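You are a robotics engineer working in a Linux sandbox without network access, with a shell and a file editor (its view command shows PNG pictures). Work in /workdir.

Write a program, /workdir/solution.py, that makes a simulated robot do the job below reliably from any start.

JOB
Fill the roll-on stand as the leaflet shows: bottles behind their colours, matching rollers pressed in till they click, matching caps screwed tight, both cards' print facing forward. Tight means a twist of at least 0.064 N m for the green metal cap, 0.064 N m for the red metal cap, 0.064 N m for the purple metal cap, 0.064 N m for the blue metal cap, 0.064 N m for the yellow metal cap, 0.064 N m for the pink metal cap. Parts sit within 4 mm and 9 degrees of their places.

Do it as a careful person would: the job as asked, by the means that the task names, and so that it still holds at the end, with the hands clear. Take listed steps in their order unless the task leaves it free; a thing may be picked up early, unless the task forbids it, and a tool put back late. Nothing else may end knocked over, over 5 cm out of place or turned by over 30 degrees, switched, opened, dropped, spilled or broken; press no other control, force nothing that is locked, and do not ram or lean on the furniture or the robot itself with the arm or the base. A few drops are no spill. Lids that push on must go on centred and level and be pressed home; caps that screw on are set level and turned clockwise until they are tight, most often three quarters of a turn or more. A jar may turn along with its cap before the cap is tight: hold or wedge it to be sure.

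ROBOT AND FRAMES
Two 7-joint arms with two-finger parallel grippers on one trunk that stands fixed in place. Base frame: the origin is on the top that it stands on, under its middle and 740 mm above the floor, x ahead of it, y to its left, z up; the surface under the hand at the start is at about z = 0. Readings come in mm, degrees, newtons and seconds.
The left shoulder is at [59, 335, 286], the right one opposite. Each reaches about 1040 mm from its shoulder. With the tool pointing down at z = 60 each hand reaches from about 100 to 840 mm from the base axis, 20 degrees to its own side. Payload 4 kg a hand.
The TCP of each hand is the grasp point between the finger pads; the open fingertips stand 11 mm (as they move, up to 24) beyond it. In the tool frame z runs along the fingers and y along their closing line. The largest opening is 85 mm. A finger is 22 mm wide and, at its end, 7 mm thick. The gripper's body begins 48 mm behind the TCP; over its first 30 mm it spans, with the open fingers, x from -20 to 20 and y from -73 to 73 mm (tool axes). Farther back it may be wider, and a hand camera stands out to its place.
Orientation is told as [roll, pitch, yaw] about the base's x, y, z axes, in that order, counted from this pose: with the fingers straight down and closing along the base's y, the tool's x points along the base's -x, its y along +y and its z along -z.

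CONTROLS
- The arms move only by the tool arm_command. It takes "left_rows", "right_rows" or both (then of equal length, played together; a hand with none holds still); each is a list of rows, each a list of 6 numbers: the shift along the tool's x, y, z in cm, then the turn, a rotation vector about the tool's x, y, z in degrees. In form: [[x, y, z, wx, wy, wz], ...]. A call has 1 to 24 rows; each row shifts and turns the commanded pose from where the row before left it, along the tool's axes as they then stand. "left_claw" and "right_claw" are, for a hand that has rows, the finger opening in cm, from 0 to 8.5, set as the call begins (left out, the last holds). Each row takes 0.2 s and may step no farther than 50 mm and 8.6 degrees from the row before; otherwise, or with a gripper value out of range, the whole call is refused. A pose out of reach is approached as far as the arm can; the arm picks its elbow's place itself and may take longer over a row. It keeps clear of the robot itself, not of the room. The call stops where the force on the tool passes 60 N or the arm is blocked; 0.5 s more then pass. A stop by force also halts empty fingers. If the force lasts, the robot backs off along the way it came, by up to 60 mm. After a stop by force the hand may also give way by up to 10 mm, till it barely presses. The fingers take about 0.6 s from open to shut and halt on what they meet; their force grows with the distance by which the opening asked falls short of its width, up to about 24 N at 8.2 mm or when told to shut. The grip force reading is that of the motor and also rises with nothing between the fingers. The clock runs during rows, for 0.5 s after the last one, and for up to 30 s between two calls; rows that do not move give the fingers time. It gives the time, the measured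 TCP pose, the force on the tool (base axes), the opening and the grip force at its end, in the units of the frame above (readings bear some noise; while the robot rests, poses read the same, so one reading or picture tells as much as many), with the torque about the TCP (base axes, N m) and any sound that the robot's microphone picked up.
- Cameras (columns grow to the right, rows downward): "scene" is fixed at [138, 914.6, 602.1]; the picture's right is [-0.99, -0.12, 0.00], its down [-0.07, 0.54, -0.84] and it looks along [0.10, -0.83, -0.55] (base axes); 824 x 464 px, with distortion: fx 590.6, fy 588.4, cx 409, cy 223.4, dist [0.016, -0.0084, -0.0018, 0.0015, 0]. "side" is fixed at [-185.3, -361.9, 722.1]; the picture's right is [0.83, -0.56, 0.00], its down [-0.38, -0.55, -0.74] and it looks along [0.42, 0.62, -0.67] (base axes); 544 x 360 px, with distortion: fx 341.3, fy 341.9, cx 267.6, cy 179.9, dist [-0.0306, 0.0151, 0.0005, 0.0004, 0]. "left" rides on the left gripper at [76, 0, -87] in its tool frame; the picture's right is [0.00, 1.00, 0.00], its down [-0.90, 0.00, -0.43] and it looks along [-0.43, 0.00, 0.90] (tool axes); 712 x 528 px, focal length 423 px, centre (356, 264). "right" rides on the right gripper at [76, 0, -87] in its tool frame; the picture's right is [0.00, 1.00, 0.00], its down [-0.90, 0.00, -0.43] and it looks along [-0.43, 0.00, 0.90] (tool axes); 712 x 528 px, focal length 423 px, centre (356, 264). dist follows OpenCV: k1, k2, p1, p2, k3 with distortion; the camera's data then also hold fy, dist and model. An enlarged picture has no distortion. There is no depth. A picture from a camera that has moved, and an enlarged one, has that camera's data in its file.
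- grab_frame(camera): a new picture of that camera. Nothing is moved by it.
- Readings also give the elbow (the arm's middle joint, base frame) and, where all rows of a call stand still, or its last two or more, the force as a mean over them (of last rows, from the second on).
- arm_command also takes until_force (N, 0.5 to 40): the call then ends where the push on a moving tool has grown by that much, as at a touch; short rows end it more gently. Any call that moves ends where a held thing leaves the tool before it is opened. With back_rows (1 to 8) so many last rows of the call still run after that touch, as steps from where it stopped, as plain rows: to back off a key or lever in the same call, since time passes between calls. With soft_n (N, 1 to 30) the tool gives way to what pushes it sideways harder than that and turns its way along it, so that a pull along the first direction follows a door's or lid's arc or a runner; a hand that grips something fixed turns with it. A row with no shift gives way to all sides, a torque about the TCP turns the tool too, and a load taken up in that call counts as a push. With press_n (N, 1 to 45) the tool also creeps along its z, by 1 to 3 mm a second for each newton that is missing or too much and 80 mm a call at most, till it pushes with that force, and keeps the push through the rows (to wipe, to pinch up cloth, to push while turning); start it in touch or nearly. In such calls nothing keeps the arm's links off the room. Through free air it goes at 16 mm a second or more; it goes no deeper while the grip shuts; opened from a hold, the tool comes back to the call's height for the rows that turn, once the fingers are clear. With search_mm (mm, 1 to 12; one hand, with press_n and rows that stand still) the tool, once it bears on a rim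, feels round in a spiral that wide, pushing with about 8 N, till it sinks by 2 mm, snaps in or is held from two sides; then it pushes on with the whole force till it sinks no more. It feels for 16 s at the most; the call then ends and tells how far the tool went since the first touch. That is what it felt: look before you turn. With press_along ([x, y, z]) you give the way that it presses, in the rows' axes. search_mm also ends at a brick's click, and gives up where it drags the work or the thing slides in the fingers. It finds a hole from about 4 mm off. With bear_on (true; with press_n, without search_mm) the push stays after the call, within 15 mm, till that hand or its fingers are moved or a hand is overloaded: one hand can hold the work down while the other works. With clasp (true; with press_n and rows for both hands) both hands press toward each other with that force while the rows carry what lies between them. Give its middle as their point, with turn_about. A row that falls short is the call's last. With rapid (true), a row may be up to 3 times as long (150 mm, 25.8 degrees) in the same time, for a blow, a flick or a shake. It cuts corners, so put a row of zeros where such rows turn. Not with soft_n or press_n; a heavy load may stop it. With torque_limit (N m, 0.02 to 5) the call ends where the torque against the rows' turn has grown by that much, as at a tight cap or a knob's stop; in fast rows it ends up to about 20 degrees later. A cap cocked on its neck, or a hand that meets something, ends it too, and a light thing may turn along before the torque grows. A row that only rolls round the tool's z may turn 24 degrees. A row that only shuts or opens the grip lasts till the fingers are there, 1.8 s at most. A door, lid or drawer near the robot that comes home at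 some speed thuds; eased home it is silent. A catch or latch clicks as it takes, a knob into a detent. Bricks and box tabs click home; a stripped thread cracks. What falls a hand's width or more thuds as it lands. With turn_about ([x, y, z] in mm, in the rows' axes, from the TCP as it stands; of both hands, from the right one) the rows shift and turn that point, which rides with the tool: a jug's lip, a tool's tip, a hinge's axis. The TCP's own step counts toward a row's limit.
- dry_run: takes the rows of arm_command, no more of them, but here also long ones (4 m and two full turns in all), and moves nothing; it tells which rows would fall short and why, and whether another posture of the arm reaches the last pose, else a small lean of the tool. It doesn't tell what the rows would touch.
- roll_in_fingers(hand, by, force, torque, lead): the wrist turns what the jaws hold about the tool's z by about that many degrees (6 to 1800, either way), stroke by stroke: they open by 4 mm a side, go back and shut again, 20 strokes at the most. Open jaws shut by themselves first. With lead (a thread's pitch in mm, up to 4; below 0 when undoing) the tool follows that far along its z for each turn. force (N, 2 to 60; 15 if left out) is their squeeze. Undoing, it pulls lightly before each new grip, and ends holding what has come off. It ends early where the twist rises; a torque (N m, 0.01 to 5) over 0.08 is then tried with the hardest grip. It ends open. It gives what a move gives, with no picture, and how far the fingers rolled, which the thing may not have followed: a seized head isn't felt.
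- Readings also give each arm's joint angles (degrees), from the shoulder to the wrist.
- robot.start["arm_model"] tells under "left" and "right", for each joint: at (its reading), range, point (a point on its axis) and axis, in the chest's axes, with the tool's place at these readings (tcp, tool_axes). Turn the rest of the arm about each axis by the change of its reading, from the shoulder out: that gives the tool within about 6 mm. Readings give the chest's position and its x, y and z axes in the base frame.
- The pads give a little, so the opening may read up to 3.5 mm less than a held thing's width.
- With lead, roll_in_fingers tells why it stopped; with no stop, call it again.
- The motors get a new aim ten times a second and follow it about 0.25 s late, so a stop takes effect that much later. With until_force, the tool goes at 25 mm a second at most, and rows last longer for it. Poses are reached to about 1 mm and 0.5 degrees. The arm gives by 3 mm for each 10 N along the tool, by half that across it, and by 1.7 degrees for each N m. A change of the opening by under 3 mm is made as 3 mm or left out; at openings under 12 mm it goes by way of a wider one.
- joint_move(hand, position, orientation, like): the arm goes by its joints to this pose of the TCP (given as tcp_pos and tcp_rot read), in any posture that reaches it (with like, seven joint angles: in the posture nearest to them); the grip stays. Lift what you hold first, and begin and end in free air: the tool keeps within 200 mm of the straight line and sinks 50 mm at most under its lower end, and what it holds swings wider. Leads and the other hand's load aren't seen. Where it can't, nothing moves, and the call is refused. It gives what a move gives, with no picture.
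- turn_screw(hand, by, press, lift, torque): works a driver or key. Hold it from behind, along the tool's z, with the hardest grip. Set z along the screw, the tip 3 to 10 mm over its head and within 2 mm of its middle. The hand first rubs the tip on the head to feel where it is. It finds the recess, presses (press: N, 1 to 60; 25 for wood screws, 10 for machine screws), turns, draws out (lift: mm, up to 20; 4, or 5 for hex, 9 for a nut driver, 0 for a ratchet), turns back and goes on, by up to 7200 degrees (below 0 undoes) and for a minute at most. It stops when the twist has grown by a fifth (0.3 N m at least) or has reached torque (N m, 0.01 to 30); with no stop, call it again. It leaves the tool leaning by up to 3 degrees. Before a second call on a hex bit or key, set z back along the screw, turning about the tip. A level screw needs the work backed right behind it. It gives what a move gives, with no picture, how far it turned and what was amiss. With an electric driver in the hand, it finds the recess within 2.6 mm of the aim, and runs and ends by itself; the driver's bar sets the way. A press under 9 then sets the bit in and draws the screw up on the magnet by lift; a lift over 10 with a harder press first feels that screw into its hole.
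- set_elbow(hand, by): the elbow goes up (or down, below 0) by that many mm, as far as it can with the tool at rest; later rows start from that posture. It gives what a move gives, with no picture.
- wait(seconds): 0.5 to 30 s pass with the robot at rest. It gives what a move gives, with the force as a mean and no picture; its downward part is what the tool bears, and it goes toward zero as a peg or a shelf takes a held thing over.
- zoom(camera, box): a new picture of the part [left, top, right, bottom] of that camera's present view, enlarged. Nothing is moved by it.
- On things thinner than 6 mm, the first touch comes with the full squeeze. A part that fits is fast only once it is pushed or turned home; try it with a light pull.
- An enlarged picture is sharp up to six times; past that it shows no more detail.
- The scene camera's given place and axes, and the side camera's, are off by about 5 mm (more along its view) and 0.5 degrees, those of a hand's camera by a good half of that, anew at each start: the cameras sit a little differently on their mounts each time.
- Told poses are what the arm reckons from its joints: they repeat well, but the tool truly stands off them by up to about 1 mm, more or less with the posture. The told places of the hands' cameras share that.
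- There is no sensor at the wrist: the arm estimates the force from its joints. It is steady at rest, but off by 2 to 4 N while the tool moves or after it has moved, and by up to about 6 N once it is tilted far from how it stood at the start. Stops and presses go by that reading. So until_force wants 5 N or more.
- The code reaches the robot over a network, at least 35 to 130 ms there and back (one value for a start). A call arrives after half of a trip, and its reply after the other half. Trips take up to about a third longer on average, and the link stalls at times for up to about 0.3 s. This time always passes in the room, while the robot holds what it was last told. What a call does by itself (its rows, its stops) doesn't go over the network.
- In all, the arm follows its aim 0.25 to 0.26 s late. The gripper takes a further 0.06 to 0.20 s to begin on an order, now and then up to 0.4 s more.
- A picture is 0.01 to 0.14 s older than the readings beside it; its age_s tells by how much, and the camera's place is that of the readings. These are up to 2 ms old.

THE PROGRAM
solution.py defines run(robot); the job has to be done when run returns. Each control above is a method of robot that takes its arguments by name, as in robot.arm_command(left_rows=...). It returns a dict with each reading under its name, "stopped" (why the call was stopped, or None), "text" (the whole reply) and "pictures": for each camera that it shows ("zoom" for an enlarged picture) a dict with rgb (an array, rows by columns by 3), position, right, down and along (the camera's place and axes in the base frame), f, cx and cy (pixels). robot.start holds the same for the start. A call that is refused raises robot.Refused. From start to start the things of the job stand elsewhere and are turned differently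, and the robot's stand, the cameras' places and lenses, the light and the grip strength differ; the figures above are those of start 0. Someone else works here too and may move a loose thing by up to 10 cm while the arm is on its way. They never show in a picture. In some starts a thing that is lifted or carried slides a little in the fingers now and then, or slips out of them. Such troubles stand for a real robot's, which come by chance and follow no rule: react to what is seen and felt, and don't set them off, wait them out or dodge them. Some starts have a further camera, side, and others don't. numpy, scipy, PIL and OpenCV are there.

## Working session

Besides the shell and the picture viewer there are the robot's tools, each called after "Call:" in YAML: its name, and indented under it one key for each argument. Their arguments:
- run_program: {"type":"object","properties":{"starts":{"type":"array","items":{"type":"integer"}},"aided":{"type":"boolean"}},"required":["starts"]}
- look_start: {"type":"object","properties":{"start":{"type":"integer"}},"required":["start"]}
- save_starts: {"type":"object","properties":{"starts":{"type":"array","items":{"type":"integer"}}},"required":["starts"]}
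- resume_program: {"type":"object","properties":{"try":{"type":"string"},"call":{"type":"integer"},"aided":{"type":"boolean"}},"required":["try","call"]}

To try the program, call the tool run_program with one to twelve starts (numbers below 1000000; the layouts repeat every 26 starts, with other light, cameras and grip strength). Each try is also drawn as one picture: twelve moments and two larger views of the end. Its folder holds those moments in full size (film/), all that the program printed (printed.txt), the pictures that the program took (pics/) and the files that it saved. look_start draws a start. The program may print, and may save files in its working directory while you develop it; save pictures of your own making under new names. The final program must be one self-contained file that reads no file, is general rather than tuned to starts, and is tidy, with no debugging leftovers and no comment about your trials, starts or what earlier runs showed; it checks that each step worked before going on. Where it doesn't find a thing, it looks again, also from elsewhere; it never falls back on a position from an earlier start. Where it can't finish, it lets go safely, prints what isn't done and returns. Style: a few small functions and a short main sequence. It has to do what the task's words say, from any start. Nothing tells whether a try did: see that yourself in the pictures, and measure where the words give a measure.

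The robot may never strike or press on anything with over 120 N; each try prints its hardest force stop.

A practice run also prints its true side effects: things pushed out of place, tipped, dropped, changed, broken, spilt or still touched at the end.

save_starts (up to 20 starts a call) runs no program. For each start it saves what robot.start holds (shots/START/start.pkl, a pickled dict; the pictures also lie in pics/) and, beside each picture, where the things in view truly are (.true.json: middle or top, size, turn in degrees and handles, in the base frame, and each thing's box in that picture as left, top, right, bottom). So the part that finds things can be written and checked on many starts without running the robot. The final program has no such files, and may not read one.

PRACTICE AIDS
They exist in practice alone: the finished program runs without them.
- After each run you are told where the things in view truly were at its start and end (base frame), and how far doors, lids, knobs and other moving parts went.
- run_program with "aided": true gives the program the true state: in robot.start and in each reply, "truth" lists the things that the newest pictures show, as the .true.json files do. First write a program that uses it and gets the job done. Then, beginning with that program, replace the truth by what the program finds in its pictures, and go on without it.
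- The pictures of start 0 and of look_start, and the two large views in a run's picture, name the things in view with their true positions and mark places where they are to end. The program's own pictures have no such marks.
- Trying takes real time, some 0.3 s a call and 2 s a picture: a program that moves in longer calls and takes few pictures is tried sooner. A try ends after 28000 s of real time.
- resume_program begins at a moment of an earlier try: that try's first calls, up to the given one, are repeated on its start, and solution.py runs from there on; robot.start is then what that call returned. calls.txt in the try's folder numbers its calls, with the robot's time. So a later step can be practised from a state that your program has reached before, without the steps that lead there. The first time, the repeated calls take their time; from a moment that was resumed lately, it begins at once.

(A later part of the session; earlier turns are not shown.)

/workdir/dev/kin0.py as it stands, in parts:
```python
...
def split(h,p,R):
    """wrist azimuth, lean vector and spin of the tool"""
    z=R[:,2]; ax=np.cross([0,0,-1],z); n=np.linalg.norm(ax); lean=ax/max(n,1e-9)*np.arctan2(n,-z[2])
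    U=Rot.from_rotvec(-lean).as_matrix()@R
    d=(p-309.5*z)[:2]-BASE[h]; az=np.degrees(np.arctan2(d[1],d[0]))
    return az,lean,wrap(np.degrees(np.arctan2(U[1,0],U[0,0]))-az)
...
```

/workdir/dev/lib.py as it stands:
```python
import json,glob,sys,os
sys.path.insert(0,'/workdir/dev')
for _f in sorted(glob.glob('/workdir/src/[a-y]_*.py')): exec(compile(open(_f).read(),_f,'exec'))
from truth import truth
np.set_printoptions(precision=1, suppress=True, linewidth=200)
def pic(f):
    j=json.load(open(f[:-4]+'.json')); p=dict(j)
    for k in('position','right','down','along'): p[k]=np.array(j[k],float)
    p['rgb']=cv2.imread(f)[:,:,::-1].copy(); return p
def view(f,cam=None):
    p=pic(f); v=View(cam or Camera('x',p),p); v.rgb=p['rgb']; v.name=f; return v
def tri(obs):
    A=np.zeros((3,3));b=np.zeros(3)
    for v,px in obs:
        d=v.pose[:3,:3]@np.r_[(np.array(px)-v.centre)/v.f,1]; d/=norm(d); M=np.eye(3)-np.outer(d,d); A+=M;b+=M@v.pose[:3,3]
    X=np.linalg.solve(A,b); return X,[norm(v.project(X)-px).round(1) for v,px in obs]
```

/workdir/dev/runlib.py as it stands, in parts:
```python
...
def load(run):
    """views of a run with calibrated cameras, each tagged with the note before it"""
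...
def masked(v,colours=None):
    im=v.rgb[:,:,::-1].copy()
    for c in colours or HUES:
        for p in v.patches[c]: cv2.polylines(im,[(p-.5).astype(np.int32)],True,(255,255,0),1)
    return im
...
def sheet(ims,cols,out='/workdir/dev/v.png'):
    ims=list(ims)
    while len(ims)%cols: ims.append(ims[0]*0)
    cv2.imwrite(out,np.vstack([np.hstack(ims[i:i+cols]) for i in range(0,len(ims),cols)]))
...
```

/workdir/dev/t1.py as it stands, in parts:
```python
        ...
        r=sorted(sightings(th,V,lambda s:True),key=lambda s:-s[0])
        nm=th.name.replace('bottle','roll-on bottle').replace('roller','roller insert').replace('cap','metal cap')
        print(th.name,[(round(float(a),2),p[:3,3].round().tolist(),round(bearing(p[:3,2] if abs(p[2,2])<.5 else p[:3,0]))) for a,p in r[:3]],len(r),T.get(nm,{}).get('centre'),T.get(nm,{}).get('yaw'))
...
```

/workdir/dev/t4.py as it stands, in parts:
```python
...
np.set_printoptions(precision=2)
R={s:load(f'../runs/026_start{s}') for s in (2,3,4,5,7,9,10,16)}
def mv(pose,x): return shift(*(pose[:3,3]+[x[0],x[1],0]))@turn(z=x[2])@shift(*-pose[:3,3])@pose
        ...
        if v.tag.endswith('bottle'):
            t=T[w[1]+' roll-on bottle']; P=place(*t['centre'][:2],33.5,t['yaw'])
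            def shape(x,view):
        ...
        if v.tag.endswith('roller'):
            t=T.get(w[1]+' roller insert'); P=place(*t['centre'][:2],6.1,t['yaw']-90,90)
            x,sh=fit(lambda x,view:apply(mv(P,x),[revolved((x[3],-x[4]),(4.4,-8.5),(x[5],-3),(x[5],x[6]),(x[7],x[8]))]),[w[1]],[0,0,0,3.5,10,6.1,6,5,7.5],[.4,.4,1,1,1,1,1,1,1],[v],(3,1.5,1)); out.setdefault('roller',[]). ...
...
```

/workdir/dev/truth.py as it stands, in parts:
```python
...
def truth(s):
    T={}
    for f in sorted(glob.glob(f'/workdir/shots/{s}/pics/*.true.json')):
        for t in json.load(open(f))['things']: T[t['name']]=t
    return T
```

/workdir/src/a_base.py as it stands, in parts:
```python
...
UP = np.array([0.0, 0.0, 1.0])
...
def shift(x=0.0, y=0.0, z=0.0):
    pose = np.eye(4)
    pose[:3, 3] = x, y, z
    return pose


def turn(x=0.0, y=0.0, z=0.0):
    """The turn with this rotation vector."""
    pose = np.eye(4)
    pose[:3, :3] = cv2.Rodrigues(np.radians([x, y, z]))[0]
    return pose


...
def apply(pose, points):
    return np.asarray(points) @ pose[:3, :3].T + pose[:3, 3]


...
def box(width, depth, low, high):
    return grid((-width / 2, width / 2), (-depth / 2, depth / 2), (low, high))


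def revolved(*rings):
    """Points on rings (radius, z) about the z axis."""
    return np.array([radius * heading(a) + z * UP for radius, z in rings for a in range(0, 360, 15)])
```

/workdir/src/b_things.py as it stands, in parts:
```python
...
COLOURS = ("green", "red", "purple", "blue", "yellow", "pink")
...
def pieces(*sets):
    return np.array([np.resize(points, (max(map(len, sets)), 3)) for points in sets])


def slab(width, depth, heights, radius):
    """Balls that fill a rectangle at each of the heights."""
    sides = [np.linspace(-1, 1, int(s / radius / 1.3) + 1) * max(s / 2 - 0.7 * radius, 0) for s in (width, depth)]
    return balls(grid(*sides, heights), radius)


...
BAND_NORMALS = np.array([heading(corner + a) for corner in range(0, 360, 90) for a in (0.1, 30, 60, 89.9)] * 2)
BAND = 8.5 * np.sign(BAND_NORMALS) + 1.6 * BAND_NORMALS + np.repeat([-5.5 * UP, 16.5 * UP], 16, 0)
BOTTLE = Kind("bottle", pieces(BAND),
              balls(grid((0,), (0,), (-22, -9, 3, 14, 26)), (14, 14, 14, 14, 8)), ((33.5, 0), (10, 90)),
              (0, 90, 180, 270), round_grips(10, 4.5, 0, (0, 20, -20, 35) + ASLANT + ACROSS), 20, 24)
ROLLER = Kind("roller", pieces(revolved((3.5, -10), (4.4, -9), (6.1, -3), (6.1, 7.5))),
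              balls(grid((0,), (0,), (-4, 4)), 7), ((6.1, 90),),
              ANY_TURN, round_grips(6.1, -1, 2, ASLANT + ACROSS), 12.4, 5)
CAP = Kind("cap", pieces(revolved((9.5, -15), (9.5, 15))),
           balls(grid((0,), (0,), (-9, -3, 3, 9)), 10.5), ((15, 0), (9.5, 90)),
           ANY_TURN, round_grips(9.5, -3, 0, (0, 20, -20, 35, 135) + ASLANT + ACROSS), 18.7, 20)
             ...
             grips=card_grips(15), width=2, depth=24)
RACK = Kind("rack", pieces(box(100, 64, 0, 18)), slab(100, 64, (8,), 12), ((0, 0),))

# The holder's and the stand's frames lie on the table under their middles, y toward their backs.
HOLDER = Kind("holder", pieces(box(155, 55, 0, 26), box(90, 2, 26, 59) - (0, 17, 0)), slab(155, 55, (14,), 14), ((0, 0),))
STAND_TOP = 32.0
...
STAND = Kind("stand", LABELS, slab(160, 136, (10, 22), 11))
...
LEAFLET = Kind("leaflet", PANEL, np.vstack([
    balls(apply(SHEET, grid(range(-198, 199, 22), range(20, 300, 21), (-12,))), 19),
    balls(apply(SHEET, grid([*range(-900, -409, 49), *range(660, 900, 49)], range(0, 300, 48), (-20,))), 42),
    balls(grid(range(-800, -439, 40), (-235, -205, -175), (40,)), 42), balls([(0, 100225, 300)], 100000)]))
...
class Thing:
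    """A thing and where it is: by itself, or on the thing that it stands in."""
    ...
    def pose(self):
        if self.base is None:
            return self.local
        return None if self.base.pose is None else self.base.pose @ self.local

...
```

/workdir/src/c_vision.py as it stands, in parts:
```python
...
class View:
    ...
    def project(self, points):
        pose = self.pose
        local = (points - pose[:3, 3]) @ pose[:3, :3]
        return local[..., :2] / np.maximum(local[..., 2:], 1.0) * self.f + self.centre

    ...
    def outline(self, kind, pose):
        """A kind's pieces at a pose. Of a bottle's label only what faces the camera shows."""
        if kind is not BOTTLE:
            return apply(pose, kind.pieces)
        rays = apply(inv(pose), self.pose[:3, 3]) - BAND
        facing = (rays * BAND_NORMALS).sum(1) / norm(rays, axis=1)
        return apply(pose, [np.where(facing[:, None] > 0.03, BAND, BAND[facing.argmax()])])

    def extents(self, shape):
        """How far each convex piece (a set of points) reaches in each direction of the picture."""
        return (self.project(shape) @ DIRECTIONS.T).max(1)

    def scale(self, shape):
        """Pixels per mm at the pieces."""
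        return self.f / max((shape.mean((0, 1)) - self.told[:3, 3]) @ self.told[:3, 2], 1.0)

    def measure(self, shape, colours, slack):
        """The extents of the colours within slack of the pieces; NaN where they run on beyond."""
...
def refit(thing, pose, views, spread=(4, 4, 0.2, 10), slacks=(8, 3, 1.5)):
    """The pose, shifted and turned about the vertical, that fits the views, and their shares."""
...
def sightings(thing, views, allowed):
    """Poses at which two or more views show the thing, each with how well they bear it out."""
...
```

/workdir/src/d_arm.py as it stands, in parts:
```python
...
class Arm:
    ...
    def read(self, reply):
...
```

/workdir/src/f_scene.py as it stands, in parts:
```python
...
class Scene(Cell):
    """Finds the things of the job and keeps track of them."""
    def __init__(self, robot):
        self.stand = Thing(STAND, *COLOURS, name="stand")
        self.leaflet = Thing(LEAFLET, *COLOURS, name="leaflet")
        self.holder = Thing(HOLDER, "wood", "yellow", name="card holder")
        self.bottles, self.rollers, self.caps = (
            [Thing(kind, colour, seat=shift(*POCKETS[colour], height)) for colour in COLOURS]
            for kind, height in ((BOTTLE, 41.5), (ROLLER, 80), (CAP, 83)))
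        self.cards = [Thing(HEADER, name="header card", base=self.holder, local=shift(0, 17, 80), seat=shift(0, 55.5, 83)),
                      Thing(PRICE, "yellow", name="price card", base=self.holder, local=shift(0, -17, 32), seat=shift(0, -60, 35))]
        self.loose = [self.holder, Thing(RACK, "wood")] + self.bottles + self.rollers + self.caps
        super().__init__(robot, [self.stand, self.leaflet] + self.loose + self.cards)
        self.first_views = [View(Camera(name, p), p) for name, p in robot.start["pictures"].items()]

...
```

```bash
cd /workdir; python3 - <<'E'
s=open('src/b_things.py').read()
s=s.replace("BAND = 8.5 * np.sign(BAND_NORMALS) + 1.6 * BAND_NORMALS + np.repeat([-5.5 * UP, 16.5 * UP], 16, 0)","BAND = 8.05 * np.sign(BAND_NORMALS) + 2.05 * BAND_NORMALS + np.repeat([-5.4 * UP, 15.4 * UP], 16, 0)")
s=s.replace("revolved((3.5, -10), (4.4, -9), (6.1, -3), (6.1, 7.5))","revolved((3.5, -9.9), (4.4, -8.5), (6, -3), (6, 5.4), (4.7, 6.9))")
s=s.replace("revolved((9.5, -15), (9.5, 15))","revolved((9.3, -15.1), (9.25, 13.7), (7.75, 15.1))")
s=s.replace("pieces(box(100, 64, 0, 18)), slab(100, 64, (8,), 12)","pieces(box(104, 64, 18, 18)), slab(104, 64, (9,), 11)")
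s=s.replace("pieces(box(155, 55, 0, 26), box(90, 2, 26, 59) - (0, 17, 0)), slab(155, 55, (14,), 14)","pieces(box(160, 66, 30, 30), box(90, 2, 30, 59) - (0, 17, 0)), slab(160, 66, (9, 21), 11)")
open('src/b_things.py','w').write(s)
E
cd dev; cat > t5.py <<'E'
from runlib import *
np.set_printoptions(precision=2)
R={s:load(f'../runs/026_start{s}') for s in (2,3,4,5,7,9,10,16)}
for s,(F,V) in R.items():
    for v in V:
        w=v.tag.split()
        if w and (w[0]=='end' or w[-1]=='roller'):
            th=Thing(CAP if w[0]=='end' else ROLLER,w[1]); P=F['poses'][th.name]
            if P is None: continue
            r=[]
            for e in (0,180):
                Q,_=refit(th,P@turn(y=e),[v],(4,4,.5,10),(6,2,1)); sh=v.outline(th.kind,Q)
                off=(v.extents(sh)-v.measure(sh,th.colours,2))/v.scale(sh)
                r.append(np.nanmean(np.minimum(abs(off),1)))
            z=15*np.sign((v.pose[:3,3]-P[:3,3])@Q[:3,2]); px=v.project(apply(Q,revolved((1.5,z),(3.5,z),(5.5,z)))).astype(int); val=v.value[px[:,1],px[:,0]].astype(float)
            print(s,w[1:],np.array(r),round(val.std()/val.mean(),2) if w[0]=='end' else '',end=' | ')
    print()
E
python3 t5.py; cat > t6.py <<'E'
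from runlib import *
import time
for s in (2,3,4,5,7,9,10,16):
    F,V=load(f'../runs/026_start{s}'); T=truth(s); V=[v for v in V if not v.zoom]
    sc=Scene.__new__(Scene); sc.stand=Thing(STAND,name='s',local=F['poses']['stand']); sc.leaflet=Thing(LEAFLET,name='l',local=F['poses']['leaflet'])
    t=time.time(); line=''
    for th in [Thing(HOLDER,'wood','yellow'),Thing(RACK,'wood')]+[Thing(k,c) for k in(BOTTLE,ROLLER,CAP) for c in COLOURS]:
        r=sorted(sightings(th,V,sc.may_lie_at),key=lambda s:-s[0])
        nm=th.name.replace('bottle','roll-on bottle').replace('roller','roller insert').replace('cap','metal cap').replace('wood holder','price card')
        if not r: line+=f' {th.name[:2]}{th.kind.name[0]}:NONE'; continue
        p=r[0][1]@shift(y=-17*(th.kind is HOLDER)); other=[a for a,q in r if norm((q-r[0][1])[:3,3])>12 or abs(q[2,2]-p[2,2])>.5]
        e=f'e{norm(p[:2,3]-T[nm]["centre"][:2]):.0f}' if nm in T else ''
        line+=f' {th.name[:2]}{th.kind.name[0]}:{r[0][0]:.2f}/{max(other,default=0):.2f}{e}'
    print(s,len(V),line,round(time.time()-t))
E
python3 t6.py
```

```text
2 ['red', 'cap', '0'] [0.14 0.08] 0.35 | 2 ['red', 'cap', '180'] [0.11 0.06] 0.06 | 2 ['yellow', 'roller'] [0.16 0.52]  | 2 ['pink', 'roller'] [0.18 0.49]  | 
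3 ['green', 'cap', '0'] [0.13 0.1 ] 0.35 | 3 ['green', 'cap', '180'] [0.09 0.07] 0.02 | 3 ['yellow', 'cap', '0'] [0.12 0.07] 0.08 | 3 ['yellow', 'cap', '180'] [0.15 0.06] 0.0 | 3 ['yellow', 'roller'] [0.34 0.23]  | 3 ['pink', 'roller'] [0.19 0.47]  | 
4 ['green', 'cap', '0'] [0.14 0.11] 0.44 | 4 ['green', 'cap', '180'] [0.15 0.06] 0.01 | 4 ['yellow', 'cap', '0'] [0.14 0.07] 0.25 | 4 ['yellow', 'cap', '180'] [0.17 0.08] 0.04 | 4 ['yellow', 'roller'] [0.11 0.49]  | 4 ['pink', 'roller'] [0.2  0.41]  | 
5 ['yellow', 'cap', '0'] [0.05 0.14] 0.01 | 5 ['yellow', 'cap', '180'] [0.06 0.14] 0.09 | 5 ['yellow', 'roller'] [0.39 0.21]  | 
7 ['yellow', 'cap', '0'] [0.11 0.06] 0.13 | 7 ['yellow', 'cap', '180'] [0.14 0.05] 0.01 | 7 ['yellow', 'roller'] [0.52 0.13]  | 7 ['pink', 'roller'] [0.11 0.49]  | 
9 ['purple', 'cap', '0'] [0.07 0.13] 0.05 | 9 ['purple', 'cap', '180'] [0.06 0.18] 0.22 | 9 ['yellow', 'roller'] [0.47 0.14]  | 9 ['pink', 'roller'] [0.16 0.5 ]  | 
10 ['red', 'cap', '0'] [0.15 0.13] 0.22 | 10 ['red', 'cap', '180'] [0.14 0.08] 0.01 | 10 ['purple', 'cap', '0'] [0.09 0.16] 0.06 | 10 ['purple', 'cap', '180'] [0.12 0.14] 0.54 | 10 ['yellow', 'roller'] [0.13 0.41]  | 10 ['pink', 'roller'] [0.15 0.4 ]  | 
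16 ['green', 'cap', '0'] [0.08 0.15] 0.03 | 16 ['green', 'cap', '180'] [0.09 0.1 ] 0.51 | 16 ['red', 'cap', '0'] [0.09 0.17] 0.01 | 16 ['red', 'cap', '180'] [0.06 0.12] 0.16 | 16 ['yellow', 'cap', '0'] [0.14 0.07] 0.27 | 16 ['yellow', 'cap', '180'] [0.14 0.07] 0.06 | 16 ['yellow', 'roller'] [0.43 0.17]  | 16 ['pink', 'roller'] [0.15 0.48]  | 
2 6  woh:0.08/0.00e448 wor:0.75/0.10 grb:0.68/0.51e412 reb:0.79/0.66e1 pub:0.42/0.31e279 blb:0.53/0.25e543 yeb:0.38/0.29e399 pib:0.49/0.29e377 grr:1.02/0.47e1 rer:1.12/0.00e2 pur:0.92/0.53e1 blr:0.90/0.53e2 yer:0.77/0.51e3 pir:1.15/0.51e1 grc:1.03/0.63e1 rec:1.23/0.72 puc:1.04/0.57 blc:1.03/0.68 yec:0.80/0.44 pic:0.98/0.57 4
3 6  woh:0.33/0.14e6 wor:1.07/0.00 grb:1.00/0.38e2 reb:0.85/0.55e2 pub:0.51/0.49e2 blb:0.38/0.27e557 yeb:0.83/0.57e2 pib:1.00/0.51e1 grr:1.20/0.00e1 rer:1.25/0.31e1 pur:0.96/0.38e0 blr:1.02/0.00e3 yer:0.99/0.00e2 pir:1.28/0.40e1 grc:1.19/0.57e1 rec:1.18/0.64 puc:0.97/0.42 blc:0.96/0.55 yec:1.25/0.66 pic:0.72/0.44 6
4 6  woh:0.07/0.00e418 wor:1.01/0.00 grb:0.65/0.47e1 reb:0.68/0.68e492 pub:0.85/0.53e2 blb:0.83/0.71e2 yeb:0.72/0.49e2 pib:0.46/0.35e434 grr:1.07/0.00e4 rer:1.16/0.25e3 pur:1.16/0.00e2 blr:1.20/0.38e2 yer:1.25/0.31e2 pir:1.20/0.23e2 grc:1.20/0.34e1 rec:1.20/0.74 puc:1.16/0.63 blc:1.18/0.74 yec:1.18/0.57 pic:1.20/0.72 5
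5 5  woh:0.79/0.08e1 wor:0.80/0.00 grb:0.25/0.23e268 reb:0.74/0.29e2 pub:0.31/0.19e174 blb:0.27/0.25e398 yeb:0.75/0.19e330 pib:0.97/0.59e1 grr:1.01/0.23e2 rer:0.97/0.49e2 pur:1.10/0.00e2 blr:1.07/0.35e2 yer:0.55/0.00e3 pir:0.42/0.00e224 grc:0.70/0.53e2 rec:1.12/0.51 puc:0.85/0.49 blc:0.85/0.38 yec:0.96/0.68 pic:1.18/0.44 3
7 6  woh:0.07/0.01e451 wor:0.64/0.00 grb:0.68/0.25e445 reb:0.72/0.33e1 pub:0.64/0.33e331 blb:0.57/0.49e2 yeb:0.50/0.19e230 pib:0.65/0.57e1 grr:1.05/0.40e1 rer:1.16/0.27e1 pur:1.10/0.25e2 blr:1.18/0.38e1 yer:0.70/0.50e2 pir:1.05/0.00e2 grc:1.09/0.68e1 rec:1.10/0.55 puc:1.01/0.72 blc:1.12/0.55 yec:0.97/0.63 pic:1.15/0.87 4
9 5  woh:0.07/0.00e365 wor:0.95/0.00 grb:0.81/0.44e2 reb:1.02/0.55e2 pub:0.40/0.19e261 blb:0.38/0.35e463 yeb:0.40/0.38e339 pib:0.95/0.38e1 grr:1.25/0.35e1 rer:0.93/0.00e2 pur:0.80/0.15e1 blr:1.05/0.38e3 yer:1.04/0.00e1 pir:1.13/0.35e2 grc:1.01/0.57e0 rec:1.25/0.72 puc:1.05/0.57 blc:1.17/0.46 yec:0.92/0.51 pic:1.11/0.40 4
10 6  woh:0.74/0.11e0 wor:1.05/0.00 grb:0.85/0.33e1 reb:1.00/0.48e1 pub:0.68/0.44e2 blb:0.76/0.42e2 yeb:0.66/0.47e1 pib:1.12/0.53e1 grr:1.20/0.38e1 rer:1.02/0.00e3 pur:1.05/0.00e2 blr:1.25/0.27e1 yer:1.16/0.35e1 pir:1.00/0.34e1 grc:0.87/0.64e1 rec:1.20/0.64 puc:1.20/0.66 blc:0.98/0.64 yec:1.16/0.64 pic:1.18/0.70 5
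16 6  woh:0.81/0.08e1 wor:0.87/0.12 grb:0.75/0.51e1 reb:0.42/0.36e512 pub:0.46/0.29e268 blb:0.53/0.35e543 yeb:0.44/0.40e2 pib:0.31/0.29e343 grr:0.92/0.00e4 rer:0.12/0.00 pur:1.10/0.33e3 blr:1.10/0.36e2 yer:0.96/0.55e2 pir:1.15/0.42e2 grc:1.00/0.42e1 rec:1.09/0.49e1 puc:1.07/0.45 blc:1.14/0.49 yec:1.03/0.55 pic:1.02/0.55 5
```

```bash
cd /workdir/dev; cat > t7.py <<'E'
from runlib import *
ims=[]
for s in (2,7):
    F,V=load(f'../runs/026_start{s}'); V=[v for v in V if not v.zoom]
    ims+=[cv2.resize(masked(v),None,fx=.85,fy=.85,interpolation=cv2.INTER_AREA) for v in V]
sheet(ims,3)
E
python3 t7.py
```

```text
(no output)
```

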